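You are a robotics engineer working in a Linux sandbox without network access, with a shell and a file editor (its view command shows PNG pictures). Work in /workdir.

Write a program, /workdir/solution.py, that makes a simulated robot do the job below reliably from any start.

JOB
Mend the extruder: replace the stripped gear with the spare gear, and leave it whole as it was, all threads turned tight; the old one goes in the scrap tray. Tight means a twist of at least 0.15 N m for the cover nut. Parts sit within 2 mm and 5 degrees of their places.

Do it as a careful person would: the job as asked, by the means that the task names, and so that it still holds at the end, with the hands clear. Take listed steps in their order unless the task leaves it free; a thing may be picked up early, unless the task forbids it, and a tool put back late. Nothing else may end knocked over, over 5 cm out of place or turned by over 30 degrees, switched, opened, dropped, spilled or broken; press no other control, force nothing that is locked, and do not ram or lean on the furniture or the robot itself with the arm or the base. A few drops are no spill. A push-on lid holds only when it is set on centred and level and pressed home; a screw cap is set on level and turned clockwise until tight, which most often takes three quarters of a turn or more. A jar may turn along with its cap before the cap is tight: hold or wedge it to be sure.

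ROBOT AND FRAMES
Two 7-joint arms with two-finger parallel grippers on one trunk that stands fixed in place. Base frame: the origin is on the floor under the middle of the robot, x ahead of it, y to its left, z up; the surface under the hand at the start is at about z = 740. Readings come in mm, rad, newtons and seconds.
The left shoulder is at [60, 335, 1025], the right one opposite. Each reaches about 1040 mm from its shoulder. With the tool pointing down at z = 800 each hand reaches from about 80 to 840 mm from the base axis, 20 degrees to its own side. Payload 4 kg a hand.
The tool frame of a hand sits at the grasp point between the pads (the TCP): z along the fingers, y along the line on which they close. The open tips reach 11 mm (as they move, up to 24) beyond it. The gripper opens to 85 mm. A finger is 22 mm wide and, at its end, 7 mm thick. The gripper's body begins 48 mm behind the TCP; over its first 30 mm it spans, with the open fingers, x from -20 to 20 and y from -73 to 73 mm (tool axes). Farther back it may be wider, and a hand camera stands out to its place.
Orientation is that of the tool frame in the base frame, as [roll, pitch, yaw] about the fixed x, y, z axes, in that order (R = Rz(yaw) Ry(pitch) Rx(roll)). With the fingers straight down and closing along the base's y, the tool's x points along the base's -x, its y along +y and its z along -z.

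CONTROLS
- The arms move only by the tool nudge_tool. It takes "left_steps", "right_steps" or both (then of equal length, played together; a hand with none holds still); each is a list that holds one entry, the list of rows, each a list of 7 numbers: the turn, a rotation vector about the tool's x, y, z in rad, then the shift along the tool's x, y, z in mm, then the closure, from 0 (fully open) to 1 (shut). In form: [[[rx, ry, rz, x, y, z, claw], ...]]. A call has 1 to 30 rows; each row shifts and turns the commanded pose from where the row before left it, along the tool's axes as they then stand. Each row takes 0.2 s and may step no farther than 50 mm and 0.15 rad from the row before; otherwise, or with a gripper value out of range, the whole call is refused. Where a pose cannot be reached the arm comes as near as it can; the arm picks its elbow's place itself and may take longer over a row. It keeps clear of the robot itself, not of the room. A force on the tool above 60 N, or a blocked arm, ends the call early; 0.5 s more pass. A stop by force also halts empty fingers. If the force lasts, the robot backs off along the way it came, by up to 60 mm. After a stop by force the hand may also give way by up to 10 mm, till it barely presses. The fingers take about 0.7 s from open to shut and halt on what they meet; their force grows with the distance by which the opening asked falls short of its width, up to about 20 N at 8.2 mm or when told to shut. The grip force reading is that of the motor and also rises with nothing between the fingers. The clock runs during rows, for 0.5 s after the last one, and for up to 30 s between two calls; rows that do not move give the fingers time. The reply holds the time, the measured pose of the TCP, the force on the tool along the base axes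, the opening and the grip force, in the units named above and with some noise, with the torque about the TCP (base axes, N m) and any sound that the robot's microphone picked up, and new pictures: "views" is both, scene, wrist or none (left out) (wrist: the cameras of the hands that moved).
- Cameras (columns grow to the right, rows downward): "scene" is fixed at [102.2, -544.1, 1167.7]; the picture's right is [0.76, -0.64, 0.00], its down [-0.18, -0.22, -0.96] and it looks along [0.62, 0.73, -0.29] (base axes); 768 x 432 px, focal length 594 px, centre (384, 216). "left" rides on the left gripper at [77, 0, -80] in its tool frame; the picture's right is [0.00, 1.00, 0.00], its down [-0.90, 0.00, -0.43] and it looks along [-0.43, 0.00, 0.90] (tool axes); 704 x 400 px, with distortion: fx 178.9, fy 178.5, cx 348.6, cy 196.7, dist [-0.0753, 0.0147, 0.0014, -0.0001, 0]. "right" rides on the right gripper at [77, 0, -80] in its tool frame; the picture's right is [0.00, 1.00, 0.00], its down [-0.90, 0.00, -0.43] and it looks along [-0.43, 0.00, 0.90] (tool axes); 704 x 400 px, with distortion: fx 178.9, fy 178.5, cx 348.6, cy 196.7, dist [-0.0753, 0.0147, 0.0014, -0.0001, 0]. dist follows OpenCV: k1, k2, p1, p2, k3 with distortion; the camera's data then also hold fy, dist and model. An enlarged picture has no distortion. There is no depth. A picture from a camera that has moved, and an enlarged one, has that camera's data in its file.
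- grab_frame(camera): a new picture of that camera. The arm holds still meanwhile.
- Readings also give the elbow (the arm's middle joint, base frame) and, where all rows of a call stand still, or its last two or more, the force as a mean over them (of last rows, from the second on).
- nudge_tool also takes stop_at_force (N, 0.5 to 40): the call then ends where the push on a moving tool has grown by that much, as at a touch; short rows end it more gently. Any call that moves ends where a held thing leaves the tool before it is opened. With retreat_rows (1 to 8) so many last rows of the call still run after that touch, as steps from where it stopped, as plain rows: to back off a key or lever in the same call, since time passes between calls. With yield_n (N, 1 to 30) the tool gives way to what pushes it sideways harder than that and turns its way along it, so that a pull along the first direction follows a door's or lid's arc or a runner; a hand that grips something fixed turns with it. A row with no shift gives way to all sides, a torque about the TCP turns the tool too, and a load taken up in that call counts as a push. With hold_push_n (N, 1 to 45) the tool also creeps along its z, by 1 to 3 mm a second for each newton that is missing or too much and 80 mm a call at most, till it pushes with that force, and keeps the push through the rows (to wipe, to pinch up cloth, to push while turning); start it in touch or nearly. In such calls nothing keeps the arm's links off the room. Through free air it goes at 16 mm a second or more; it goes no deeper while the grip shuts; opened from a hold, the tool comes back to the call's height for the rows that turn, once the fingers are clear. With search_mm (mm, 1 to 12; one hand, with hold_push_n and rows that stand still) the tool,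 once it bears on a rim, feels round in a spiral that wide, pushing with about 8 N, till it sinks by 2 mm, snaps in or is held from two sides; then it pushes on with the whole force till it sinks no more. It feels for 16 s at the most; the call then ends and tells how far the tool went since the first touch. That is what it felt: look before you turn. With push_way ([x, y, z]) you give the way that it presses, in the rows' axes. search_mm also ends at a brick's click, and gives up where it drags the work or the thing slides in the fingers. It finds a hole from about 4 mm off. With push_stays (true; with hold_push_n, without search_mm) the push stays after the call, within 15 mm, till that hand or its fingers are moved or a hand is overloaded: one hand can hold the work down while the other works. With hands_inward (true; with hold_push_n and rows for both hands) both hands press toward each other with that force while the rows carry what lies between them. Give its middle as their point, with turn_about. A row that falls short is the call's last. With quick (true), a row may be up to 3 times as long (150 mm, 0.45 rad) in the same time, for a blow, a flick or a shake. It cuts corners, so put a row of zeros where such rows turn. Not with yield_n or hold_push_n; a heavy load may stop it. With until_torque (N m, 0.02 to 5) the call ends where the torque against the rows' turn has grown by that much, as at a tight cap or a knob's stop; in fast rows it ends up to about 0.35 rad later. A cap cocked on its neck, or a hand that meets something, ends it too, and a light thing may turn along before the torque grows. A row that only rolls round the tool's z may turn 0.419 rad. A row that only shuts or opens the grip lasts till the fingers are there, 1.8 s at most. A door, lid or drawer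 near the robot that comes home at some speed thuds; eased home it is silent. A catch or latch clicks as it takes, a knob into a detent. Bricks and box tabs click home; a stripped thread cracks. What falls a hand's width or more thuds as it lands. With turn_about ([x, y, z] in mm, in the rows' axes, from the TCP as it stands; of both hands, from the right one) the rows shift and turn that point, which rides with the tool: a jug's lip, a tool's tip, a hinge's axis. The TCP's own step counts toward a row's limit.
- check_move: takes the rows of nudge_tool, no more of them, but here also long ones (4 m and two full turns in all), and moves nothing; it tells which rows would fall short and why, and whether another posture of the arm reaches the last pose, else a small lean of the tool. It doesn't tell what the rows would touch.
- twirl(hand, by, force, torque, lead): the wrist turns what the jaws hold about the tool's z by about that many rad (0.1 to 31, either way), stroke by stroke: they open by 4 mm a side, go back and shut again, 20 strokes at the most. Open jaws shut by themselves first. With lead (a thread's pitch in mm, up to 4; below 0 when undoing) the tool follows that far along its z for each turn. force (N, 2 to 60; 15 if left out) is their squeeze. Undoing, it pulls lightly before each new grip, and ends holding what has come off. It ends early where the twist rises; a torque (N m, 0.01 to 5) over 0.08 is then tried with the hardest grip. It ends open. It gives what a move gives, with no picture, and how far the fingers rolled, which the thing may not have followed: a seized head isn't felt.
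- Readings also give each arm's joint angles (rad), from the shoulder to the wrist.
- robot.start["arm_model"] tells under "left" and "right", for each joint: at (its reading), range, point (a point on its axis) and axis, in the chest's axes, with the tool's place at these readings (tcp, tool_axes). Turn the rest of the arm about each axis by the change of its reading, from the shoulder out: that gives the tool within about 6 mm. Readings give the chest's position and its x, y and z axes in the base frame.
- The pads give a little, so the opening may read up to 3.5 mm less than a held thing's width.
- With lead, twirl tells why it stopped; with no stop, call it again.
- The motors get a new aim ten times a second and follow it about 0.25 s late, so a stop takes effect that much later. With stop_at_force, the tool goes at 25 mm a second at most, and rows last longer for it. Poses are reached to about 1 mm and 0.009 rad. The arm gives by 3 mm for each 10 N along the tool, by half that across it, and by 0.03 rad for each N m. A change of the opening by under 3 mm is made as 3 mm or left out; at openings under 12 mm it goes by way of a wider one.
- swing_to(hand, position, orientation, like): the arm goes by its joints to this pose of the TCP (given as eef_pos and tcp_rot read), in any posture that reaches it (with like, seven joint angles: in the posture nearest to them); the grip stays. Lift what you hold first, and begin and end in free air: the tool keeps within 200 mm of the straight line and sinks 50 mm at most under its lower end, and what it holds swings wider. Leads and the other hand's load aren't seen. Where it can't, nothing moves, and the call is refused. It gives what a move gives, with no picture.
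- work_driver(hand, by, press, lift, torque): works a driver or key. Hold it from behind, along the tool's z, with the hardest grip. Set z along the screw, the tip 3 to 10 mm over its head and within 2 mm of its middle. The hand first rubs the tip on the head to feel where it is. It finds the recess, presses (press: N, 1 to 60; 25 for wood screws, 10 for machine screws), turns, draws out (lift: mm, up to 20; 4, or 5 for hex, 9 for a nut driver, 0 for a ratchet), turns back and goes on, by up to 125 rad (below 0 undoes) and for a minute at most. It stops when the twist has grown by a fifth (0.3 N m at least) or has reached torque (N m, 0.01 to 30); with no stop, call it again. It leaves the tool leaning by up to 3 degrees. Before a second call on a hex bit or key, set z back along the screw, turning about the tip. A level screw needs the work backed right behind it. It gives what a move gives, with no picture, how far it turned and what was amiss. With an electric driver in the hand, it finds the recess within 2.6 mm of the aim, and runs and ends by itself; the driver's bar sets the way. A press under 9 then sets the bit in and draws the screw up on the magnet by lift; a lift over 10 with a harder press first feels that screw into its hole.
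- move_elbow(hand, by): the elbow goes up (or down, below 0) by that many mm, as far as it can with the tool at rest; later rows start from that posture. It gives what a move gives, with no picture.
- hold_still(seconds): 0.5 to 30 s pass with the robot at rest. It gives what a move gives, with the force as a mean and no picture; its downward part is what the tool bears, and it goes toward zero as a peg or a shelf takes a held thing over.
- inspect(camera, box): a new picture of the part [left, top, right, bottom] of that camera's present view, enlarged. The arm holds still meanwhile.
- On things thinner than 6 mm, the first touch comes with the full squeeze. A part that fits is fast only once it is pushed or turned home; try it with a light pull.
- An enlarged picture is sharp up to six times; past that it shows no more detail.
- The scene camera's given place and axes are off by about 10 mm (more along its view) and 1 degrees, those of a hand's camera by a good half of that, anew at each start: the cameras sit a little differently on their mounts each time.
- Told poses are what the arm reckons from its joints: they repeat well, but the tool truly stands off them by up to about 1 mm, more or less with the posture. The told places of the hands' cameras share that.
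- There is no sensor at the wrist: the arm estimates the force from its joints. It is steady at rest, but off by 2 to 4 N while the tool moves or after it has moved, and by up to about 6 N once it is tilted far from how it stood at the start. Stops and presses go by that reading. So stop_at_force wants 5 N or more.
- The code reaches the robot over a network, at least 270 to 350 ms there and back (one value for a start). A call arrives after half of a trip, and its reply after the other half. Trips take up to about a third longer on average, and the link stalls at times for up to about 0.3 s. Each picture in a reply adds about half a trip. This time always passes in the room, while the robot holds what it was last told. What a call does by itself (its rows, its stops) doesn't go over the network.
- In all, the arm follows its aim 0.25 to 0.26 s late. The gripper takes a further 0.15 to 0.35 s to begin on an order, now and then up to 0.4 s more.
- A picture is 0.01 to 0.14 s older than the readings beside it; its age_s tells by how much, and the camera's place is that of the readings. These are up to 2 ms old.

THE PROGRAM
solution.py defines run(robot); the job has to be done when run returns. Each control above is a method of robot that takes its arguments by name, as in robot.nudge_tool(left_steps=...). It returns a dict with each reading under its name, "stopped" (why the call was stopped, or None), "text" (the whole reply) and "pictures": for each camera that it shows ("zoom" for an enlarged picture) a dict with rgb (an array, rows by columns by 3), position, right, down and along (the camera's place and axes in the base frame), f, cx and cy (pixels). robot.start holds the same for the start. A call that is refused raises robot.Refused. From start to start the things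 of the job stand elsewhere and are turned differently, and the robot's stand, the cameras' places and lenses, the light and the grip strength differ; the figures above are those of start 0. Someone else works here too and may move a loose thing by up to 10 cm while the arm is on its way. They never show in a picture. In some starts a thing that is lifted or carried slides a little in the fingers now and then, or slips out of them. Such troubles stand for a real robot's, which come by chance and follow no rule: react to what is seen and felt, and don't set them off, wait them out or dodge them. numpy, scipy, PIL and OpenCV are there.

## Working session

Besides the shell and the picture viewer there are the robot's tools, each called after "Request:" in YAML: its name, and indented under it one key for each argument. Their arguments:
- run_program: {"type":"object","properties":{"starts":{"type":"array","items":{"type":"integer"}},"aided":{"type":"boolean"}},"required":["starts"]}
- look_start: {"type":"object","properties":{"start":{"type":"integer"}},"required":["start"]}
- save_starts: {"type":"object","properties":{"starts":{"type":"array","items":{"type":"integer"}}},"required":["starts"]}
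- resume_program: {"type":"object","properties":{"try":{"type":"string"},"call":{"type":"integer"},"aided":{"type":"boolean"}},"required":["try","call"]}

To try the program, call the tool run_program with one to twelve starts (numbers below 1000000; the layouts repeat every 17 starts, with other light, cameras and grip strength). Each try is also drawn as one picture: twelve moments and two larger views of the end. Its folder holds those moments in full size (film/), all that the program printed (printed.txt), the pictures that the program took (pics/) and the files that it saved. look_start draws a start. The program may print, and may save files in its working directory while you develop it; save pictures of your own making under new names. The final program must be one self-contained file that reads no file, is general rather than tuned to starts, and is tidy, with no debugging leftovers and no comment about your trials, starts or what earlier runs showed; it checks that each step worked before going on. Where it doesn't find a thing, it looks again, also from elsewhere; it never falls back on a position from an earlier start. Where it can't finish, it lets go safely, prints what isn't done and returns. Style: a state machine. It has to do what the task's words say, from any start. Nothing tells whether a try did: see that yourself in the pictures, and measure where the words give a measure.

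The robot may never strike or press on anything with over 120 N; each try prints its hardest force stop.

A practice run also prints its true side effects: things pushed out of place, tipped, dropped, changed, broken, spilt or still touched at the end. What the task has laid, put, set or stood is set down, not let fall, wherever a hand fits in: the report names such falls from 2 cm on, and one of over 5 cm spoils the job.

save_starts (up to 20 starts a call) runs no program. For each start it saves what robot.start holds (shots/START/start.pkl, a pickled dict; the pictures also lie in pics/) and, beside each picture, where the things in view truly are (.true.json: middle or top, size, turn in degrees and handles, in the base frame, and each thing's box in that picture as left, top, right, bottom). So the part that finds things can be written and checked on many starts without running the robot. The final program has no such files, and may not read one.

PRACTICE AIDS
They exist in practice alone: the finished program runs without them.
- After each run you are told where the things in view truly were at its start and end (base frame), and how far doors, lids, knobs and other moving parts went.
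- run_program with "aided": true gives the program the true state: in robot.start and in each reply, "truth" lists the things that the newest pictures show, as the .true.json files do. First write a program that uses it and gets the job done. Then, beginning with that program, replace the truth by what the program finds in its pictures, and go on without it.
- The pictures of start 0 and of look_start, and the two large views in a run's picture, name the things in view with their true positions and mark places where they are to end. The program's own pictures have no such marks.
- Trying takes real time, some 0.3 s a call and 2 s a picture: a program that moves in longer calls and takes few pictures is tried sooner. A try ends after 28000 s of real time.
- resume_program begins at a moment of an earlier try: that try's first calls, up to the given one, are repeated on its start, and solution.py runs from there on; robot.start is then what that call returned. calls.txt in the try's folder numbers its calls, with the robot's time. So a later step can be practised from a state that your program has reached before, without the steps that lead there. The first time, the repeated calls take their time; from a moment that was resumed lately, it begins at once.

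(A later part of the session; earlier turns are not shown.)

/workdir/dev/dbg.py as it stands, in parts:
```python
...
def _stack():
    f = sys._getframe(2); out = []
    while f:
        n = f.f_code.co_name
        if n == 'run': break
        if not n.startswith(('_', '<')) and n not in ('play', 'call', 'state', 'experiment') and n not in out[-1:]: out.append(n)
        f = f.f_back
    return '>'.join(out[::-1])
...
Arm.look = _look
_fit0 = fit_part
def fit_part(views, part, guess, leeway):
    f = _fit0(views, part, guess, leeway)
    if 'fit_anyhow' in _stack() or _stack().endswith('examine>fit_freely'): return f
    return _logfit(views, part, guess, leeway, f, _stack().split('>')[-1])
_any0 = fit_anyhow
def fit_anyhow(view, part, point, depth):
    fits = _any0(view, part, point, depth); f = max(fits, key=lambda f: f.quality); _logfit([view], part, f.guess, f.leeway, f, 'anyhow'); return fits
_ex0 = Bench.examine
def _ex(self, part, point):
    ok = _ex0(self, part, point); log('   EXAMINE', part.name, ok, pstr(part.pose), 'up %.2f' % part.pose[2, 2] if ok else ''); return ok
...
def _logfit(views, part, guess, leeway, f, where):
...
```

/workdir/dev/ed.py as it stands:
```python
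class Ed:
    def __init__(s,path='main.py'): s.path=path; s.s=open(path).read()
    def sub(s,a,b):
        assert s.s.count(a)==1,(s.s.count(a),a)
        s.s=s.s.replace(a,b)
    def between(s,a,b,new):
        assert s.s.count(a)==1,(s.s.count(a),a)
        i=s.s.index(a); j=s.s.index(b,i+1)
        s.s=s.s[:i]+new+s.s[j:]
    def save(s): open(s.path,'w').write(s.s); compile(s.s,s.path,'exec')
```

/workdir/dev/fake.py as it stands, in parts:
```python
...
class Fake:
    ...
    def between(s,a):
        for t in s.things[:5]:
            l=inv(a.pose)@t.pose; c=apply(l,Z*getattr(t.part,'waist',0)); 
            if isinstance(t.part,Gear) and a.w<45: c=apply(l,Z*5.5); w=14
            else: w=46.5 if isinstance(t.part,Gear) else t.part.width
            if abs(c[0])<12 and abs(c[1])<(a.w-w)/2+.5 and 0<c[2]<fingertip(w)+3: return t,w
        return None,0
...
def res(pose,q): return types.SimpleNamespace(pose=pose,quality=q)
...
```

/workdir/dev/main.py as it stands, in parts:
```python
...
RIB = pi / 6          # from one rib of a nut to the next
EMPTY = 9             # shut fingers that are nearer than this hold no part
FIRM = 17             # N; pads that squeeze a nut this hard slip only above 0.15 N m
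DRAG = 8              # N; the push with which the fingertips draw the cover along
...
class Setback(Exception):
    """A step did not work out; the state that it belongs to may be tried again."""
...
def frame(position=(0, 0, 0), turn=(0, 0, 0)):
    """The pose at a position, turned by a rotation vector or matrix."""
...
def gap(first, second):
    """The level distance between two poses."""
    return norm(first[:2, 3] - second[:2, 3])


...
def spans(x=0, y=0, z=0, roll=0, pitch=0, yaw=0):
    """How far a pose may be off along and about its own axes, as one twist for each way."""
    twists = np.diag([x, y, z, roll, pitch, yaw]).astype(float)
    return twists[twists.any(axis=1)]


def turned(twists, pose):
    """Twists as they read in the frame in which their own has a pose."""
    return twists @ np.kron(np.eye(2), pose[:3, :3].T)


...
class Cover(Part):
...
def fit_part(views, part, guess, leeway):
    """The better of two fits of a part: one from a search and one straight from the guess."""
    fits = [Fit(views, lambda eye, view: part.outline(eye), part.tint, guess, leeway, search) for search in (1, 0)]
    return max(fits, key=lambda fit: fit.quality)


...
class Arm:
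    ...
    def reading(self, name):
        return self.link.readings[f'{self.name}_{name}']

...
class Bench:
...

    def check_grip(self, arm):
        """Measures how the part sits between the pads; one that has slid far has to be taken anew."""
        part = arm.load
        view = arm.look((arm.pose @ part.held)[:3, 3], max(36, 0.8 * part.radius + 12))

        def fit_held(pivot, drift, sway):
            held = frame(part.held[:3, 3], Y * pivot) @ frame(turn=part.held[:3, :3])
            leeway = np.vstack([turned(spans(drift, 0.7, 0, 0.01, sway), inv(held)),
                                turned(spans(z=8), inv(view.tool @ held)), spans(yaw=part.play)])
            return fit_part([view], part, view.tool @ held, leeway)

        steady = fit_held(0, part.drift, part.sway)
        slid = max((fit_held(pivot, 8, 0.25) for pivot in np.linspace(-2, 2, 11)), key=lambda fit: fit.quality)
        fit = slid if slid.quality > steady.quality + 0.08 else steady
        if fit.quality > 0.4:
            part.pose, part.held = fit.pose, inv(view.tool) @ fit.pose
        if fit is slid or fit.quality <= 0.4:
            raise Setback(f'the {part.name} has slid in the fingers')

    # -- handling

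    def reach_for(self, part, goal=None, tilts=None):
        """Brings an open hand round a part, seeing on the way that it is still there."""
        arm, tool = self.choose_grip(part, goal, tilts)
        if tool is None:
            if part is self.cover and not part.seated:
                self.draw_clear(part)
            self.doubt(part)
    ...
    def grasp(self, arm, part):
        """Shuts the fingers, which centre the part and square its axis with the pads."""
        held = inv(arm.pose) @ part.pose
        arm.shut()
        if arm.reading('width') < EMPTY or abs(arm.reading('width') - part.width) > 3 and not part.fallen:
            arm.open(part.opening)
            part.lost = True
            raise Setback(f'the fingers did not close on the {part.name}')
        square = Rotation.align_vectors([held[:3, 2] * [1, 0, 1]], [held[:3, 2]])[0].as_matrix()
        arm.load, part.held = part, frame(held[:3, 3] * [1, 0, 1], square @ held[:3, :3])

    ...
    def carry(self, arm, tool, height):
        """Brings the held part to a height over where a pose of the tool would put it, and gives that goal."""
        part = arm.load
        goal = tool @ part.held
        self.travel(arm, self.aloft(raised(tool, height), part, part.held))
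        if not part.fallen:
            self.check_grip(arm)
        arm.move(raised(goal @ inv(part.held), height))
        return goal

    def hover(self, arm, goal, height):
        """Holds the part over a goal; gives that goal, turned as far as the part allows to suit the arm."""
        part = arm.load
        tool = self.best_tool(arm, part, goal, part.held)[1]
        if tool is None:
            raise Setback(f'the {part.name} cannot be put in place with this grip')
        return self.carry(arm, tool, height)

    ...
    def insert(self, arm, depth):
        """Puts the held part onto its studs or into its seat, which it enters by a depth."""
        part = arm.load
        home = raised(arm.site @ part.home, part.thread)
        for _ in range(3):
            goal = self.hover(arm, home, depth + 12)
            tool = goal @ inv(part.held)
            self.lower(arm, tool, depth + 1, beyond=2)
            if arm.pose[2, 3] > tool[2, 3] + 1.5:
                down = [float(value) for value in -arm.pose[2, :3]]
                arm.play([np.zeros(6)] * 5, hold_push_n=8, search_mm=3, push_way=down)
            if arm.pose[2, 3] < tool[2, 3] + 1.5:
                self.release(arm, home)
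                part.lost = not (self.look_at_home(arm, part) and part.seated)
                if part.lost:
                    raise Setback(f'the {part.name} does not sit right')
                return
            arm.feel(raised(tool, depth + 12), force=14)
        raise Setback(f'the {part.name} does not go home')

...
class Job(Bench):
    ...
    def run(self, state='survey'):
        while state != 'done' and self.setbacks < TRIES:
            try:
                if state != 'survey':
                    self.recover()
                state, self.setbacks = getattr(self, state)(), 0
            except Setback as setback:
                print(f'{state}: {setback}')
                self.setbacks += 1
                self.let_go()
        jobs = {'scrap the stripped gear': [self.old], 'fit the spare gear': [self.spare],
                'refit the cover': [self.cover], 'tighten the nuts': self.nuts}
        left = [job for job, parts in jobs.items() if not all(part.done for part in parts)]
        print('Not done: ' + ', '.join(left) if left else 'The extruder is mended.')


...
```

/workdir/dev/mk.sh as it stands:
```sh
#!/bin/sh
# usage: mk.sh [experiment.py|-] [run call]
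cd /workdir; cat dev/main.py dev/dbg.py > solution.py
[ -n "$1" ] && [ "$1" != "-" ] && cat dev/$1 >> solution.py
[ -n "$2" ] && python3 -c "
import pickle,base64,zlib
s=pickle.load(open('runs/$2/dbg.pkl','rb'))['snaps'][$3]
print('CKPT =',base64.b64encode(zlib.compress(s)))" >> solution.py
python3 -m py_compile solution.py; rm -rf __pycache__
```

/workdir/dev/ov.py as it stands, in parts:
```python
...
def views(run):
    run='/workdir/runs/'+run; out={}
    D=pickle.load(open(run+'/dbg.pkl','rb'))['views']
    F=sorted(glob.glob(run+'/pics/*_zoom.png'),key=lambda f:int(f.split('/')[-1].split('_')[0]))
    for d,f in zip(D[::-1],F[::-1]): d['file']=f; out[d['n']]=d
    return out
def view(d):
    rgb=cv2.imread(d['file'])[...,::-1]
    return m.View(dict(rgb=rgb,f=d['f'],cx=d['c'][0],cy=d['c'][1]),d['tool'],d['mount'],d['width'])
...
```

View /workdir/dev/m.png

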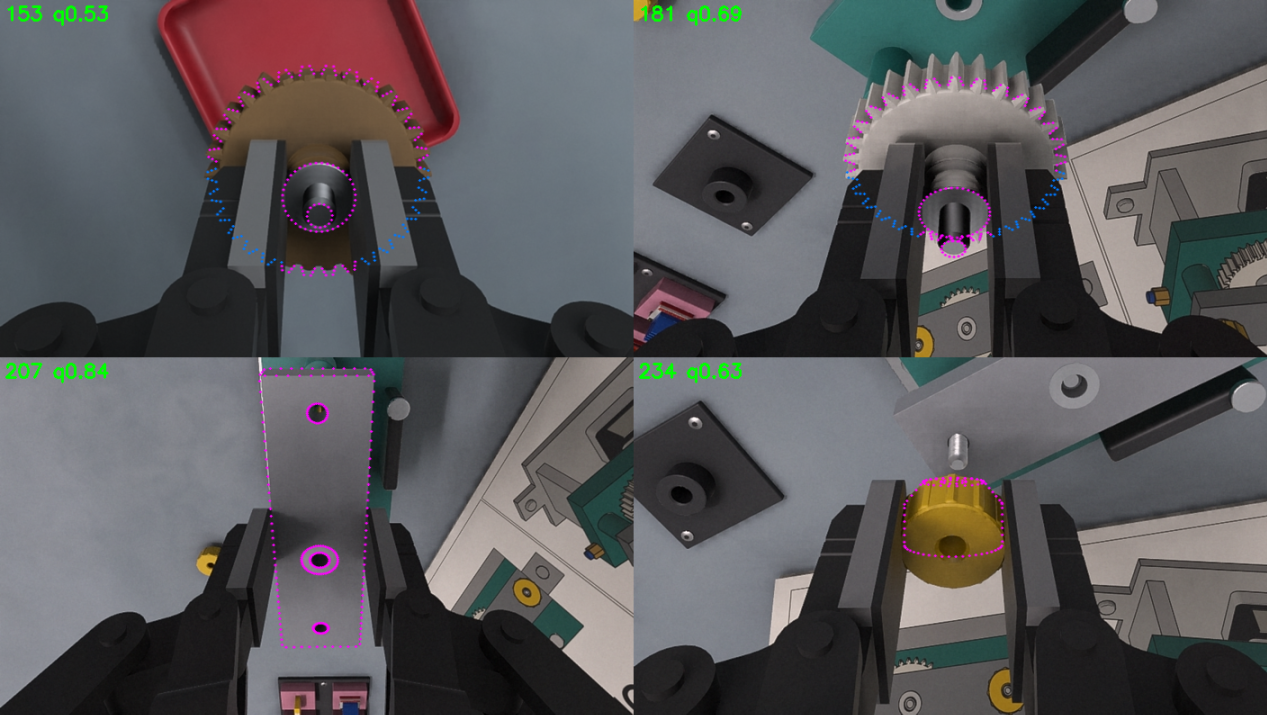

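```bash
cd /workdir/dev; grep "234 FIT\|298 FIT\| 83 FIT" ../runs/036_start37/log.txt | cut -c1-120; cat > t18.py <<'EOF'
import sys, glob, time, numpy as np
import main as m, ov
from main import *
np.set_printoptions(precision=2, suppress=True, linewidth=200)
def fits(view, part, held):
    def fit_held(pivot, drift, sway):
        h = frame(held[:3, 3], Y * pivot) @ frame(turn=held[:3, :3])
        leeway = np.vstack([turned(spans(drift, 0.7, 0, 0.01, sway), inv(h)),
                            turned(spans(z=8), inv(view.tool @ h)), spans(yaw=part.play)])
        return fit_part([view], part, view.tool @ h, leeway)
    return fit_held(0, part.drift, part.sway), [fit_held(p, 8, 0.25) for p in np.linspace(-2, 2, 11)]
for run in sys.argv[1:]:
    try: V = ov.views(run)
    except Exception as e: continue
    for n, d in sorted(V.items()):
        if d['where'].endswith('check_grip') and d['load'] and 'nut' in d['load'][0]:
            name, held = d['load']; part = ov.PARTS[name](name); v = ov.view(d); t = time.time()
            a, bs = fits(v, part, held)
            print(run, n, 'q %.2f' % a.quality, np.array([b.quality for b in bs]), flush=True)
EOF
(OMP_NUM_THREADS=1 python t18.py 036_start37 033_start34 033_start35 033_start36 016_start0 016_start1 016_start2 016_start3 016_start4  > f1.txt &  OMP_NUM_THREADS=1 python t18.py 033_start37 033_start38 033_start39 022_start11 015_start0 015_start4 016_start7 016_start8 > f2.txt; wait); cat f1.txt f2.txt
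```

```text
   83 FIT fit_held cover nut q0.31 [554.5  62.6 858.7] y-30.3 l0.2 moved [ -0.1  -0.1 -10.6] err [ 3.5 -2.4 -7.8] tyaw -
   83 FIT fit_held cover nut q0.45 [553.9  62.8 859.4] y-30.3 l89.7 moved [-0.7  0.1 -9.9] err [ 2.9 -2.2 -7.1] tyaw -11
   83 FIT fit_held cover nut q0.71 [550.1  65.2 863.7] y-30.3 l75.7 moved [-4.5  2.6 -5.6] err [-0.9  0.2 -2.8] tyaw -11
   83 FIT fit_held cover nut q0.71 [550.2  65.2 863.6] y-30.3 l75.2 moved [-4.4  2.5 -5.7] err [-0.8  0.2 -2.9] tyaw -11
   83 FIT fit_held cover nut q0.71 [550.3  65.1 863.4] y-30.3 l74.8 moved [-4.4  2.5 -5.9] err [-0.7  0.1 -3.1] tyaw -11
   83 FIT fit_held cover nut q0.44 [547.6  67.  867.1] y-30.3 l28.4 moved [-7.   4.3 -2.2] err [-3.4  2.   0.6] tyaw -11
   83 FIT fit_held cover nut q0.49 [549.1  66.  866.6] y-30.3 l7.1 moved [-5.6  3.3 -2.7] err [-1.9  1.   0.1] tyaw -112
   83 FIT fit_held cover nut q0.47 [548.5  66.3 867.5] y-30.3 l8.9 moved [-6.1  3.6 -1.8] err [-2.5  1.3  1. ] tyaw -112
   83 FIT fit_held cover nut q0.51 [551.8  64.5 860.5] y-30.3 l45.3 moved [-2.8  1.8 -8.8] err [ 0.8 -0.5 -6. ] tyaw -11
   83 FIT fit_held cover nut q0.48 [551.2  64.5 859.7] y-30.3 l63.0 moved [-3.5  1.9 -9.6] err [ 0.2 -0.5 -6.8] tyaw -11
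   83 FIT fit_held cover nut q0.49 [550.3  65.2 863.5] y-30.3 l75.6 moved [-4.3  2.5 -5.8] err [-0.7  0.2 -3. ] tyaw -11
   83 FIT fit_held cover nut q0.51 [550.8  64.9 862.8] y-30.3 l72.2 moved [-3.9  2.2 -6.5] err [-0.2 -0.1 -3.7] tyaw -11
   234 FIT fit_held cover nut q0.59 [ 680.1 -121.2  868.4] y-30.0 l0.2 moved [ 0.1 -0.  -0.3] err [ 0.1 -0.2 -0.1] tyaw 
   234 FIT fit_held cover nut q0.42 [ 680.5 -121.3  867.9] y-29.9 l60.2 moved [ 0.5 -0.1 -0.8] err [ 0.5 -0.3 -0.6] tyaw
   234 FIT fit_held cover nut q0.48 [ 679.7 -121.1  868.3] y-29.9 l86.2 moved [-0.3  0.1 -0.4] err [-0.3 -0.1 -0.2] tyaw
   234 FIT fit_held cover nut q0.48 [ 682.5 -122.3  864.7] y-30.0 l67.9 moved [ 2.5 -1.1 -4. ] err [ 2.5 -1.3 -3.8] tyaw
   234 FIT fit_held cover nut q0.49 [ 679.  -120.6  869.3] y-30.0 l37.7 moved [-1.   0.7  0.7] err [-1.   0.4  0.8] tyaw
   234 FIT fit_held cover nut q0.60 [ 680.9 -121.8  867.3] y-30.0 l1.2 moved [ 0.9 -0.6 -1.4] err [ 0.9 -0.8 -1.2] tyaw 
   234 FIT fit_held cover nut q0.60 [ 680.7 -121.7  867.5] y-30.0 l0.5 moved [ 0.7 -0.5 -1.2] err [ 0.7 -0.7 -1. ] tyaw 
   234 FIT fit_held cover nut q0.59 [ 680.5 -121.6  867.8] y-30.0 l0.0 moved [ 0.5 -0.4 -0.9] err [ 0.5 -0.6 -0.7] tyaw 
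   234 FIT fit_held cover nut q0.63 [ 684.2 -124.   859.6] y-30.0 l62.6 moved [ 4.2 -2.7 -9.1] err [ 4.2 -3.  -8.9] tyaw
   234 FIT fit_held cover nut q0.51 [ 684.4 -124.1  859.3] y-30.0 l63.4 moved [ 4.4 -2.9 -9.4] err [ 4.4 -3.1 -9.2] tyaw
   234 FIT fit_held cover nut q0.51 [ 681.2 -121.7  866.2] y-29.9 l75.7 moved [ 1.2 -0.5 -2.5] err [ 1.2 -0.7 -2.3] tyaw
   234 FIT fit_held cover nut q0.51 [ 681.3 -121.7  866.1] y-29.9 l75.3 moved [ 1.3 -0.5 -2.6] err [ 1.3 -0.7 -2.4] tyaw
   298 FIT fit_held cover nut q0.60 [681.5 -31.7 868.5] y-120.3 l0.2 moved [ 0.1 -0.1 -0.4] err [ 0.5 -0.7  0. ] tyaw -1
   298 FIT fit_held cover nut q0.46 [682.  -31.6 868.1] y60.5 l62.1 moved [ 0.6  0.  -0.9] err [ 1.  -0.6 -0.4] tyaw -12
   298 FIT fit_held cover nut q0.52 [680.6 -31.1 868.9] y-121.3 l80.1 moved [-0.8  0.5 -0. ] err [-0.4 -0.1  0.4] tyaw -
   298 FIT fit_held cover nut q0.51 [681.3 -31.5 868.1] y-121.0 l77.7 moved [-0.1  0.1 -0.9] err [ 0.3 -0.5 -0.4] tyaw -
   298 FIT fit_held cover nut q0.58 [680.4 -30.7 870.5] y-120.4 l43.1 moved [-1.   0.9  1.5] err [-0.6  0.3  2. ] tyaw -
   298 FIT fit_held cover nut q0.62 [682.1 -32.1 867.7] y-120.3 l1.2 moved [ 0.7 -0.4 -1.2] err [ 1.1 -1.1 -0.8] tyaw -1
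   298 FIT fit_held cover nut q0.62 [682.  -32.  867.8] y-120.3 l0.8 moved [ 0.6 -0.4 -1.1] err [ 1.  -1.  -0.7] tyaw -1
   298 FIT fit_held cover nut q0.61 [681.8 -31.9 868.1] y-120.3 l0.2 moved [ 0.4 -0.2 -0.8] err [ 0.8 -0.9 -0.4] tyaw -1
   298 FIT fit_held cover nut q0.49 [683.2 -32.8 864.5] y-120.4 l40.4 moved [ 1.8 -1.2 -4.5] err [ 2.2 -1.8 -4. ] tyaw -
   298 FIT fit_held cover nut q0.49 [686.1 -34.5 858.3] y-120.6 l59.4 moved [  4.7  -2.8 -10.7] err [  5.1  -3.5 -10.2] 
   298 FIT fit_held cover nut q0.54 [681.5 -31.7 868. ] y62.7 l83.7 moved [ 0.1 -0.1 -0.9] err [ 0.5 -0.7 -0.5] tyaw -12
   298 FIT fit_held cover nut q0.42 [683.  -32.2 865.9] y60.9 l69.1 moved [ 1.6 -0.5 -3. ] err [ 2.  -1.2 -2.6] tyaw -12
036_start37 83 q 0.31 [0.45 0.71 0.71 0.71 0.44 0.49 0.47 0.51 0.48 0.49 0.51]
036_start37 234 q 0.59 [0.42 0.48 0.48 0.49 0.6  0.6  0.59 0.63 0.51 0.51 0.51]
036_start37 298 q 0.60 [0.46 0.52 0.51 0.58 0.62 0.62 0.61 0.49 0.49 0.54 0.42]
033_start34 255 q 0.59 [0.34 0.47 0.47 0.52 0.6  0.61 0.6  0.43 0.43 0.49 0.48]
033_start34 320 q 0.65 [0.39 0.49 0.5  0.54 0.64 0.64 0.64 0.37 0.42 0.48 0.51]
033_start35 242 q 0.59 [0.48 0.53 0.52 0.56 0.61 0.6  0.6  0.46 0.41 0.49 0.48]
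033_start35 306 q 0.60 [0.47 0.5  0.5  0.51 0.63 0.62 0.61 0.54 0.54 0.52 0.52]
033_start36 228 q 0.71 [0.41 0.48 0.51 0.55 0.71 0.71 0.71 0.43 0.44 0.53 0.5 ]
033_start36 292 q 0.71 [0.42 0.49 0.49 0.51 0.72 0.72 0.72 0.44 0.47 0.52 0.52]
016_start0 78 q 0.56 [0.39 0.52 0.52 0.57 0.54 0.54 0.53 0.38 0.39 0.55 0.49]
016_start0 109 q 0.66 [0.42 0.52 0.52 0.53 0.66 0.67 0.66 0.4  0.42 0.51 0.5 ]
016_start1 78 q 0.59 [0.45 0.54 0.55 0.53 0.6  0.61 0.61 0.45 0.4  0.53 0.52]
016_start1 107 q 0.63 [0.45 0.51 0.48 0.43 0.59 0.6  0.59 0.32 0.46 0.54 0.56]
016_start2 78 q 0.63 [0.45 0.53 0.39 0.45 0.66 0.66 0.66 0.42 0.47 0.56 0.56]
016_start2 107 q 0.68 [0.52 0.6  0.59 0.56 0.73 0.73 0.72 0.51 0.47 0.56 0.5 ]
016_start3 78 q 0.58 [0.52 0.56 0.55 0.47 0.55 0.59 0.59 0.51 0.38 0.48 0.51]
016_start3 107 q 0.54 [0.47 0.53 0.55 0.51 0.57 0.57 0.56 0.44 0.41 0.51 0.52]
016_start4 82 q 0.69 [0.49 0.51 0.39 0.48 0.71 0.71 0.7  0.33 0.39 0.53 0.54]
016_start4 113 q 0.59 [0.52 0.53 0.53 0.51 0.62 0.62 0.61 0.34 0.46 0.49 0.51]
033_start37 287 q 0.61 [0.37 0.54 0.55 0.54 0.61 0.61 0.6  0.5  0.41 0.53 0.51]
033_start37 352 q 0.58 [0.47 0.47 0.33 0.32 0.56 0.59 0.59 0.29 0.45 0.44 0.4 ]
033_start38 260 q 0.54 [0.39 0.51 0.5  0.53 0.55 0.55 0.55 0.45 0.43 0.51 0.5 ]
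033_start38 333 q 0.62 [0.42 0.56 0.56 0.49 0.61 0.61 0.61 0.45 0.4  0.51 0.53]
033_start39 229 q 0.71 [0.45 0.55 0.52 0.54 0.72 0.72 0.72 0.56 0.48 0.49 0.48]
033_start39 301 q 0.71 [0.5  0.53 0.53 0.52 0.72 0.71 0.71 0.58 0.45 0.52 0.51]
022_start11 296 q 0.76 [0.44 0.56 0.53 0.54 0.8  0.8  0.8  0.46 0.42 0.52 0.47]
022_start11 400 q 0.74 [0.47 0.56 0.57 0.58 0.75 0.75 0.74 0.52 0.46 0.53 0.52]
015_start0 78 q 0.47 [0.37 0.43 0.42 0.38 0.39 0.47 0.42 0.34 0.32 0.44 0.43]
015_start0 109 q 0.49 [0.34 0.42 0.42 0.42 0.57 0.52 0.51 0.25 0.34 0.45 0.45]
015_start4 81 q 0.52 [0.32 0.39 0.33 0.38 0.45 0.54 0.53 0.28 0.37 0.4  0.39]
015_start4 112 q 0.45 [0.34 0.41 0.42 0.38 0.54 0.48 0.34 0.31 0.37 0.4  0.4 ]
016_start7 89 q 0.67 [0.44 0.51 0.51 0.51 0.7  0.7  0.69 0.49 0.43 0.53 0.51]
016_start7 120 q 0.61 [0.43 0.51 0.41 0.52 0.65 0.65 0.64 0.48 0.47 0.53 0.51]
016_start8 80 q 0.52 [0.43 0.49 0.5  0.52 0.57 0.58 0.55 0.47 0.46 0.49 0.51]
016_start8 109 q 0.53 [0.39 0.47 0.46 0.51 0.56 0.55 0.55 0.33 0.43 0.52 0.48]
```

```bash
cd /workdir/dev; python - <<'EOF'
from ed import Ed
e = Ed('main.py')
e.sub('''        """Measures how the part sits between the pads; one that has slid far has to be taken anew."""''',
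      '''        """Measures how the part sits between the pads and tells whether it could; a far slide is a setback."""''')
e.between('''        fit = slid if slid.quality > steady.quality + 0.08 else steady''', '    # -- handling', '''        if slid.quality > max(0.5, steady.quality + 0.12):
            part.pose, part.held = slid.pose, inv(view.tool) @ slid.pose
            raise Setback(f'the {part.name} has slid in the fingers')
        if steady.quality > 0.4:
            part.held = inv(view.tool) @ steady.pose
        return steady.quality > 0.4

''')
e.sub('''            goal = self.hover(arm, home, depth + 12)
            tool = goal @ inv(part.held)
''', '''            goal = self.hover(arm, home, depth + 12)
            if not self.check_grip(arm):
                raise Setback(f'the {part.name} cannot be made out between the fingers')
            tool = goal @ inv(part.held)
''')
e.save()
e = Ed('dbg.py')
e.sub("""    if 'fit_anyhow' in _stack() or _stack().endswith('examine>fit_freely'): return f
""", """    if 'fit_anyhow' in _stack() or _stack().endswith('examine>fit_freely'): return f
    if _stack().endswith('fit_held'):
        _HELD.append((views, part, guess, leeway, f))
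        if len(_HELD) == 12:
            _logfit(*_HELD[0], 'steady'); _logfit(*max(_HELD[1:], key=lambda h: h[4].quality), 'slid'); _HELD.clear()
        return f
""")
e.sub("_fit0 = fit_part\n", "_fit0 = fit_part; _HELD = []\n")
e.save()
EOF
grep -n "check_grip" fake.py; sed -n 1,200p fake.py | head -150
```

```text
"""kinematic stand-in for the robot, with perception stubbed by the truth"""
import sys, types, pickle, time, traceback, numpy as np, main as m
from main import *
LAY={0:0,1:1,2:2,3:3,4:4,6:6,7:7,8:8,12:12,16:16}
START=pickle.load(open('/workdir/shots/0/start.pkl','rb'))
class Refused(Exception): pass
class T: pass
class Fake:
    Refused=Refused
    def __init__(s,lay,seed,slips,verbose):
        s.rnd=np.random.default_rng(seed); s.verbose=verbose; s.n=0; s.notes=[]; s.slips=slips; s.clock=0
        D=pickle.load(open('/workdir/runs/016_start%d/dbg.pkl'%lay,'rb'))
        s.bare=np.unpackbits(D['bare'])[:380*520].reshape(380,520)>0
        s.site=[d['site'] for d in D['views'] if d['site'] is not None][-1].copy(); s.site[2,3]=740
        tr={t['name']:t for d in D['views'] for t in d['truth'] if 'centre' in t}
        s.things=[]
        def add(part,pose,turns=None):
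            t=T(); t.part,t.pose,t.turns=part,pose,turns; s.things.append(t); return t
        for x in STUDS: add(Nut('nut',frame((x,0,99.5))),s.site@frame((x,0,99.5)),38.2)
        add(Cover('cover',frame((0,0,85))),s.site@frame((0,0,85)))
        s.old=add(OldGear('old',frame((SEAT,0,68))),s.site@frame((SEAT,0,68)))
        add(SpareGear('spare',frame((SEAT,0,68))),frame([*tr['spare gear']['centre'][:2],759]))
        s.tray=add(Tray('tray'),frame([*tr['scrap tray']['centre'][:2],758],Z*np.radians(tr['scrap tray']['yaw'])))
        s.arm={}
        for h in ('left','right'):
            a=T(); a.pose=frame(START[h+'_eef_pos'],Rotation.from_euler('xyz',START[h+'_tcp_rot']).as_matrix()); a.w=85.3; a.f=0; a.hold=None; a.side=1 if h=='left' else -1
            a.wind=a.side*yaw_of(a.pose); a.name=h; s.arm[h]=a
        s.start=dict(s.reply(),pictures=START['pictures'])
    def note(s,*a):
        f=sys._getframe(1); st=[]
        while f:
            if f.f_code.co_filename.endswith('main.py') and f.f_code.co_name not in ('call','play','run','<genexpr>'): st.append(f.f_code.co_name)
            f=f.f_back
        t=' '.join(map(str,a))+' @'+'>'.join(st[::-1])
        if not s.notes or s.notes[-1][1].split('@')[1]!=t.split('@')[1] or s.notes[-1][1][:8]!=t[:8] or t[0]=='>' and s.notes[-1][1]!=t: s.notes.append((s.n,t))
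    def reply(s,stopped=None):
        r=dict(stopped=stopped,text='',clock=s.clock)
        for h,a in s.arm.items():
            r[h+'_eef_pos']=list(a.pose[:3,3]); r[h+'_tcp_rot']=list(Rotation.from_matrix(a.pose[:3,:3]).as_euler('xyz')); r[h+'_width']=a.w; r[h+'_gripper_force']=a.f
            r[h+'_joint angles']=[0]*6+[2.45-a.wind]
        return r
    def homes(s,t):
        if t.part.home is None: return []
        return [s.site@frame((x,0,99.5+THREAD)) for x in STUDS] if isinstance(t.part,Nut) else [s.site@t.part.home]
    def floor(s,t,pose):
        """how far the thing is over what bears it"""
        for h in s.homes(t):
            if gap(h,pose)<1.5 and pose[2,2]>.995: return pose[2,3]-h[2,3]
        if gap(pose,s.tray.pose)<30: return t.part.bottom(pose)-744
        return t.part.bottom(pose)-740
    def settle(s,t):
        fall=s.floor(t,t.pose)
        if fall>3: s.note('FALL %.0f'%fall,t.part.name)
        t.pose=raised(t.pose,-fall); c=t.pose[2,2]
        z0=t.part.bottom(t.pose)
        if any(gap(h,t.pose)<1.5 for h in s.homes(t)):
            if isinstance(t.part,Nut): t.turns=0
            return
        tilt=np.arccos(np.clip(c,-1,1)); nut=isinstance(t.part,Nut)
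        rests=[(.55,0),(.95,.78),(1.9,1.57),(9,pi)] if nut else [(.12,0),(1.3,.41),(9,2.39)] if isinstance(t.part,Gear) else [(9,0)]
        new=next(r for lim,r in rests if tilt<lim); ax=np.cross(Z,t.pose[:3,2])
        if norm(ax)>1e-6: t.pose=frame(t.pose[:3,3],Rotation.from_rotvec(ax/norm(ax)*(new-tilt)).as_matrix()@t.pose[:3,:3]); t.pose=raised(t.pose,z0-t.part.bottom(t.pose))
        if tilt>.1: s.note('SETTLE',t.part.name,'%.0f->%.0f'%(np.degrees(tilt),np.degrees(new)))
    def drop(s,a):
        t=a.hold; a.hold=None; a.w=0; a.f=8
        at=t.pose[:3,3].copy()
        for h in s.homes(t):
            if gap(h,t.pose)<1.5 and s.rnd.random()<.7 and not any(o is not t and type(o.part) is type(t.part) and gap(o.pose,h)<5 for o in s.things): t.pose=h; t.turns=0; s.note('SLIP home',t.part.name); return
        tilt=np.radians(s.rnd.choice([0,0,45,90,180] if isinstance(t.part,Nut) else [0,23.5,23.5,137] if isinstance(t.part,Gear) else [0]))
        for k in range(999):
            p=frame([*(at[:2]+s.rnd.normal(size=2)*(15+k)),0])@spin(s.rnd.uniform(0,7))@frame(turn=X*tilt); p=raised(p,740-t.part.bottom(p))
            pts=np.vstack([apply(p,t.part.body),apply(p,t.part.body*[.5,1,1]),apply(p,t.part.body*[0,1,1]),p[None,:3,3]])
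            if s.dist(pts,t)>3 and gap(p,s.tray.pose)>60 and apply(inv(s.site),p[:3,3])[1]>(70 if isinstance(t.part,Cover) else -40 if abs(apply(inv(s.site),p[:3,3])[0])<85 else -80) and (s.dist(pts,t)>15 or not isinstance(t.part,Cover)): break
        t.pose=p; s.note('SLIP',t.part.name,'tilt %.0f'%np.degrees(tilt),'at',apply(inv(s.site),p[:3,3]).round())
    def dist(s,pts,skip,ext=True):
        d=np.inf; s.hit=None
        for name,pose,boxes in [('extruder',s.site,EXTRUDER_BOXES)]*ext+[(t.part.name,t.pose,t.part.boxes) for t in s.things if t is not skip]:
            l=apply(inv(pose),pts)[:,None]; o=np.maximum(boxes[:,0]-l,l-boxes[:,1]); v=np.where((o<0).all(2),o.max(2),norm(o.clip(0),axis=2)).min(initial=np.inf)
            if v<d: d,s.hit=v,name
        return d
    def between(s,a):
        for t in s.things[:5]:
            l=inv(a.pose)@t.pose; c=apply(l,Z*getattr(t.part,'waist',0)); 
            if isinstance(t.part,Gear) and a.w<45: c=apply(l,Z*5.5); w=14
            else: w=46.5 if isinstance(t.part,Gear) else t.part.width
            if abs(c[0])<12 and abs(c[1])<(a.w-w)/2+.5 and 0<c[2]<fingertip(w)+3: return t,w
        return None,0
    def check(s,a):
        sh=np.array([60,335*a.side,1025]); st=norm(apply(a.pose,-Z*WRIST)-sh)
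        if st>728: s.note('REACH %.0f'%st)
        if not -.62<a.wind<5.5: s.note('WIND %.2f'%a.wind)
        pts=apply(a.pose,hand_cloud(round(max(a.w,1))));low=pts[pts[:,2]<850]
        if pts[:,2].min()<739: s.note('TABLE %.1f'%(pts[:,2].min()-740))
        if len(low):
            near=a.hold or min(s.things[:5],key=lambda t:norm(t.pose[:3,3]-apply(a.pose,Z*18)))
            if norm(near.pose[:3,3]-apply(a.pose,Z*18))>45: near=None
            d=s.dist(low,near)
            if d<-.5: s.note('HIT',s.hit,'%.1f'%d)
        if a.hold is not None:
            t=a.hold
            if not any(gap(h,t.pose)<2 for h in s.homes(t)) and s.dist(apply(t.pose,t.part.body),t)<-1.5: s.note('LOADHIT',t.part.name,s.hit)
        o=s.arm['left' if a.name=='right' else 'right']
        if gap(o.pose,a.pose)<170: s.note('ARMS %.0f'%gap(o.pose,a.pose))
    def nudge_tool(s,left_steps=None,right_steps=None,stop_at_force=None,**k):
        s.n+=1; a=s.arm['left' if left_steps else 'right']; rows=(left_steps or right_steps)[0]; s.clock+=1
        for row in rows:
            row=np.array(row); s.clock+=.2
            if norm(row[3:6])>50 or norm(row[:3])>(.419 if norm(row[:2])+norm(row[3:6])<1e-9 else .15): raise Refused('row')
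            w=85.2-85.5*row[6]
            if a.hold is not None and w>a.w+.5:
                t=a.hold; a.hold=None; a.f=0
                if not t.turns: s.settle(t)
            if a.hold is None:
                t,tw=s.between(a) if w<a.w else (None,0)
                if t and w<tw:
                    l=inv(a.pose)@t.pose@frame(turn=X*1e-3+Y*1e-3); sq=Rotation.align_vectors([l[:3,2]*[1,0,1]],[l[:3,2]])[0].as_matrix()
                    a.hold,a.w,a.f=t,tw,20; a.rel=frame(l[:3,3]*[1,0,1],sq@l[:3,:3]) if not t.turns else l
                else: a.w=max(w,0)
            new=a.pose@frame(row[3:6],row[:3]); stop=None
            if a.hold is not None and a.hold.turns:
                t=a.hold; d=np.clip(t.turns+row[2],0,38.2)-t.turns; t.turns+=d; t.pose=raised(t.pose@spin(-d),-d*PITCH/2/pi*(t.turns<37.7))
                if norm(row[3:6])>1: s.note('PULL on threaded nut'); return s.reply('force')
            elif a.hold is not None:
                f=s.floor(a.hold,new@a.rel)
                if f<-1e-6 and new[2,3]<a.pose[2,3]:
                    new=raised(new,-f); stop='touch'
                    if not stop_at_force and f<-.5: s.note('RAM',a.hold.part.name,'%.1f'%f)
                a.hold.pose=new@a.rel
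            elif stop_at_force and apply(new,hand_cloud(round(a.w)))[:,2].min()<740: new=raised(new,740-apply(new,hand_cloud(round(a.w)))[:,2].min()); stop='touch'
            a.wind+=a.side*wrapped(yaw_of(new)-yaw_of(a.pose)); a.pose=new; s.check(a)
            if stop: return s.reply(stop)
            if a.hold is not None and not a.hold.turns and s.slips and s.floor(a.hold,a.hold.pose)>5 and s.rnd.random()<.012:
                s.slips-=1; s.drop(a); return s.reply('the held thing has left the tool')
        return s.reply()
    def twirl(s,hand,by,lead,force,torque=None):
        s.n+=1; a=s.arm[hand]; t,_=s.between(a); s.clock+=65; d=np.clip(by,-12.5,16); stop=None
        if t is None or t.turns is None: s.note('TWIRL on nothing'); return dict(s.reply(),**{'fingers rolled':d})
        new=np.clip(t.turns+d,0,38.2 if by<0 else 37.9); 
        if new==0: stop='it has come off its thread and is still held'
        if new==37.9 and by>0: stop='the twist at the wrist rose'
        d=new-t.turns; t.turns=new; dz=-d*PITCH/2/pi; t.pose=raised(t.pose@spin(-d),dz); a.pose=raised(a.pose,dz); a.w=32.6; a.f=0
        if new==0: a.hold,a.w,a.f=t,22,20; a.pose=raised(a.pose,5); t.pose=raised(t.pose,5); a.rel=inv(a.pose)@t.pose
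        return dict(s.reply(stop),**{'fingers rolled':d})
    def hold_still(s,seconds): s.n+=1; s.clock+=1; return s.reply()
    IMG=np.zeros((400,704,3),np.float32)
    def inspect(s,camera,box):
        s.n+=1; s.clock+=1; L=START['pictures'][camera]; k=704/(box[2]-box[0])
        if not(0<=box[0]<box[2]<=704 and 0<=box[1]<box[3]<=400): raise Refused('box %s'%box)
        return dict(stopped=None,pictures=dict(zoom=dict(rgb=s.IMG,f=L['f']*k*.96,cx=(L['cx']-box[0])*k,cy=(L['cy']-box[1])*k)))
W=None
```

```bash
cd /workdir/dev; python - <<'EOF'
from ed import Ed
e = Ed('main.py')
e.sub('''            if not self.check_grip(arm):
                raise Setback(f'the {part.name} cannot be made out between the fingers')
            tool = goal @ inv(part.held)
''', '''            tool = goal @ inv(part.held)
''')
e.sub('''        if not part.fallen:
            self.check_grip(arm)
''', '''        if not part.fallen and not self.check_grip(arm) and gap(goal, self.site) < 60:
            raise Setback(f'it is unclear how the {part.name} sits in the fingers')
''')
e.sub('''EMPTY = 9             # shut fingers that are nearer than this hold no part
''', '''EMPTY = 1             # shut fingers that are nearer than this hold nothing
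''')
e.sub('''        if arm.reading('width') < EMPTY or abs(arm.reading('width') - part.width) > 3 and not part.fallen:''',
      '''        if arm.reading('width') < 9 or abs(arm.reading('width') - part.width) > 3 and not part.fallen:''')
e.save()
EOF
grep -h "left the tool\|slipped out" -A0 ../runs/0*/log.txt | grep -v SETBACK | sed 's/.* w /w /' | cut -c1-100 | sort | uniq -c | sort -rn | head -20; grep -h -B1 "slipped out" ../runs/0*/log.txt | grep -v "SETBACK\|^--" | sed 's/.* w /w /' | cut -c1-60 | sort | uniq -c | sort -rn | head; sed -n 150,220p fake.py
```

```text
     28 --
      1 w 21.3 0.0 stopped in row 6 (right hand): the held thing left the tool; the commanded pose is now th
      1 w 0.0 29.3 stopped in row 4 (right hand): the held thing left the tool; the commanded pose is now th
      1 w 0.0 27.2 stopped in row 8 (right hand): the held thing left the tool; the commanded pose is now th
      1 w 0.0 26.1 stopped in row 7 (right hand): the held thing left the tool; the commanded pose is now th
      1 w 0.0 23.8 stopped in row 1 (right hand): the held thing left the tool; the commanded pose is now th
      1 w 0.0 17.3 stopped in row 4 (left hand): the held thing left the tool; the commanded pose is now the
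      1 w 0.0 16.7 stopped in row 1 (right hand): the held thing left the tool; the commanded pose is now th
      1 w 0.0 15.4 stopped in row 6 (right hand): the held thing left the tool; the commanded pose is now th
      1 w 0.0 13.0 stopped in row 8 (right hand): the held thing left the tool; the commanded pose is now th
      2 w 0.0 21.8  
      1 w 0.0 27.1  
      1 w 0.0 27.0  
      1 w 0.0 26.9  
      1 w 0.0 26.7  
      1 w 0.0 25.2  
      1 w 0.0 25.1  
      1 w 0.0 24.8  
      1 w 0.0 23.8 stopped in row 1 (right hand): the held thing lef
      1 w 0.0 22.2  
W=None
def res(pose,q): return types.SimpleNamespace(pose=pose,quality=q)
def seen(view,t): return view.shows(apply(t.pose,np.vstack([t.part.footprint,t.part.footprint*.5]))).mean()>.3
def fit_part(views,part,guess,leeway):
    if isinstance(part,NutPair):
        p=raised(W.site,99.5); return res(min((p,p@spin(pi)),key=lambda q:abs(wrapped(yaw_of(q)-yaw_of(guess)))),.8)
    for t in W.things:
        if type(t.part) is type(part):
            d=inv(guess)@t.pose; yaw=np.arctan2(d[1,0]-d[0,1],d[0,0]+d[1,1]); per=part.symmetry if isinstance(part,Tray) else part.period
            p=t.pose@spin(-(yaw if not part.fit_yaw else per*np.round(yaw/per))); d=inv(guess)@p
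            tw=np.r_[d[:3,3],Rotation.from_matrix(d[:3,:3]).as_rotvec()*20]; L=leeway*[1,1,1,20,20,20]
            am=np.linalg.lstsq(L.T,tw,rcond=None)[0].clip(-1.3,1.3)
            if norm(am@L-tw)<1.5:
                if not seen(views[-1],t): W.note('UNSEEN',part.name); continue
                return res(p@frame(W.rnd.normal(size=3)*.15),.8)
    return res(guess,.2)
def fit_anyhow(view,part,point,depth):
    eye=view.camera[:3,3]; u=(point-eye)/norm(point-eye)
    for t in W.things:
        if type(t.part) is type(part) and seen(view,t):
            d=apply(t.pose,Z*part.waist)-point
            if norm(np.cross(d,u))<13 and abs(d@u)<depth: return [res(t.pose,.8)]
    return [res(frame(point),.2)]
def spots(plan,view,part,tz,h):
    eye=view.camera[:3,3]
    return [frame(eye+(t.pose[:3,3]-eye)*(tz+h-eye[2])/(t.pose[2,3]-eye[2]),Z*(yaw_of(t.pose)%part.symmetry if part.symmetry else 0)) for t in W.things if type(t.part) is type(part) and seen(view,t)]
def chart(plan,view,tz): plan.bare=W.bare
def rib(view,pose): return wrapped(12*yaw_of(min(W.things[:2],key=lambda t:gap(t.pose,pose)).pose))
m.fit_part,m.fit_anyhow,m.Plan.spots,m.Plan.chart,m.rib_phase,m.Arm.calibrate=fit_part,fit_anyhow,spots,chart,rib,lambda a:a.open(25)
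m.print=lambda *a:W.note('>>',*a)
def go(lay,seed,slips):
    global W
    W=Fake(lay,seed,slips,0); t=time.process_time(); job=Job(W)
    try: job.run()
    except Exception: W.note('EXC',traceback.format_exc()[-600:].replace('@',''))
    ok=all(t.turns==38.2 for t in W.things[:2]) and all(norm(t.pose[:3,3]-W.homes(t)[0][:3,3])<1 for t in (W.things[2],W.things[4])) and gap(W.old.pose,W.tray.pose)<30
    return ok,W,time.process_time()-t
if __name__=='__main__':
    slips=int(sys.argv[1]); quiet='q' in sys.argv
    for a in [a for a in sys.argv[2:] if a!='q'] or LAY:
        seed=int(a); lay=seed if seed in LAY else list(LAY)[seed%10]
        ok,w,t=go(lay,seed,slips); notes=[x for x in w.notes if 'is mended' not in x[1]]
        if not quiet or not ok or any(not x.startswith(('>>','SETTLE','SLIP','REACH 73')) for n,x in notes): print('seed',seed,'layout',lay,'OK' if ok else 'FAILED','calls',w.n,'clock %.0f cpu %.0f'%(w.clock,t),flush=True)
        for n,x in notes[:24]:
            if not(quiet and ok and x.startswith(('>>','SETTLE','SLIP','REACH 73'))): print('    ',n,x[:700] if x.startswith('EXC') else x[:150])
```

```bash
cd /workdir/dev; python - <<'EOF'
from ed import Ed
e = Ed('main.py')
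e.sub('''EMPTY = 1             # shut fingers that are nearer than this hold nothing
''', '''EMPTY = 1             # shut fingers that are nearer than this hold nothing
SLIM = 9              # no part is thinner than this where it can be held well
''')
e.sub("arm.reading('width') < 9 or", "arm.reading('width') < SLIM or")
e.save()
EOF
(OMP_NUM_THREADS=1 python fake.py 0 q > f1.txt; OMP_NUM_THREADS=1 python fake.py 3 q $(seq 100 125) >> f1.txt) & (OMP_NUM_THREADS=1 python fake.py 3 q $(seq 126 160) > f2.txt); wait; cat f1.txt f2.txt | cut -c1-160 | head -60
```

```text
seed 100 layout 0 FAILED calls 124 clock 686 cpu 0
     119 SLIP cover tilt 0 at [ 41. 120.   5.] @lift_cover>park>carry>travel>move
     119 >> lift_cover: the cover slipped out of the fingers @
     124 EXC ^^
  File "/workdir/dev/main.py", line 1418, in recover
    self.find_again(part)
    ~~~~~~~~~~~~~~~^^^^^^
  File "/workdir/dev/main.py", line 1432, in find_again
    self.search(part)
    ~~~~~~~~~~~^^^^^^
  File "/workdir/dev/main.py", line 1072, in search
    if spot(arm, view, part):
       ~~~~^^^^^^^^^^^^^^^^^
  File "/workdir/dev/main.py", line 1115, in spot_cover
    if fit.quality > 0.68 and gap(pose, fit.guess) < 25 and cover.bottom(fit.pose) > self.table_z - 4:
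                                        ^^^^^^^^^
AttributeError: 'types.SimpleNamespace' object has no attribute 'guess'
 @
seed 102 layout 2 FAILED calls 123 clock 685 cpu 0
     118 SLIP cover tilt 0 at [ 29. 157.   5.] @lift_cover>park>carry>travel>move
     118 >> lift_cover: the cover slipped out of the fingers @
     123 EXC ^^
  File "/workdir/dev/main.py", line 1418, in recover
    self.find_again(part)
    ~~~~~~~~~~~~~~~^^^^^^
  File "/workdir/dev/main.py", line 1432, in find_again
    self.search(part)
    ~~~~~~~~~~~^^^^^^
  File "/workdir/dev/main.py", line 1072, in search
    if spot(arm, view, part):
       ~~~~^^^^^^^^^^^^^^^^^
  File "/workdir/dev/main.py", line 1115, in spot_cover
    if fit.quality > 0.68 and gap(pose, fit.guess) < 25 and cover.bottom(fit.pose) > self.table_z - 4:
                                        ^^^^^^^^^
AttributeError: 'types.SimpleNamespace' object has no attribute 'guess'
 @
seed 107 layout 8 FAILED calls 123 clock 684 cpu 0
     118 SLIP cover tilt 0 at [ 80. 203.   5.] @lift_cover>park>carry>travel>move
     118 >> lift_cover: the cover slipped out of the fingers @
     123 EXC ^^
  File "/workdir/dev/main.py", line 1418, in recover
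    self.find_again(part)
    ~~~~~~~~~~~~~~~^^^^^^
  File "/workdir/dev/main.py", line 1432, in find_again
    self.search(part)
    ~~~~~~~~~~~^^^^^^
  File "/workdir/dev/main.py", line 1072, in search
    if spot(arm, view, part):
       ~~~~^^^^^^^^^^^^^^^^^
  File "/workdir/dev/main.py", line 1115, in spot_cover
    if fit.quality > 0.68 and gap(pose, fit.guess) < 25 and cover.bottom(fit.pose) > self.table_z - 4:
                                        ^^^^^^^^^
AttributeError: 'types.SimpleNamespace' object has no attribute 'guess'
 @
seed 110 layout 0 FAILED calls 128 clock 692 cpu 0
     122 SLIP cover tilt 0 at [ 47. 248.   5.] @lift_cover>park>carry>move
     122 >> lift_cover: the cover slipped out of the fingers @
     128 EXC ^^
  File "/workdir/dev/main.py", line 1418, in recover
    self.find_again(part)
```

```bash
cd /workdir/dev; python - <<'EOF'
from ed import Ed
e = Ed('fake.py')
e.sub("def res(pose,q): return types.SimpleNamespace(pose=pose,quality=q)", "def res(pose,q): return types.SimpleNamespace(pose=pose,quality=q,guess=pose)\nm.Cover.shows_bearing=staticmethod(lambda view,pose:True)")
e.save()
e = Ed('main.py')
e.sub("            except Setback as setback:\n                print(f'{state}: {setback}')", "            except (Setback, ValueError, cv2.error) as setback:\n                print(f'{state}: {setback}')")
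e.save()
EOF
(OMP_NUM_THREADS=1 python fake.py 3 q $(seq 100 130) > f1.txt) & (OMP_NUM_THREADS=1 python fake.py 3 q $(seq 131 160) > f2.txt); wait; cat f1.txt f2.txt | cut -c1-160 | head -60
```

```text
(no output)
```

```bash
cd /workdir/dev; cp main.py main_v7.py; ./mk.sh
```

```text
(no output)
```

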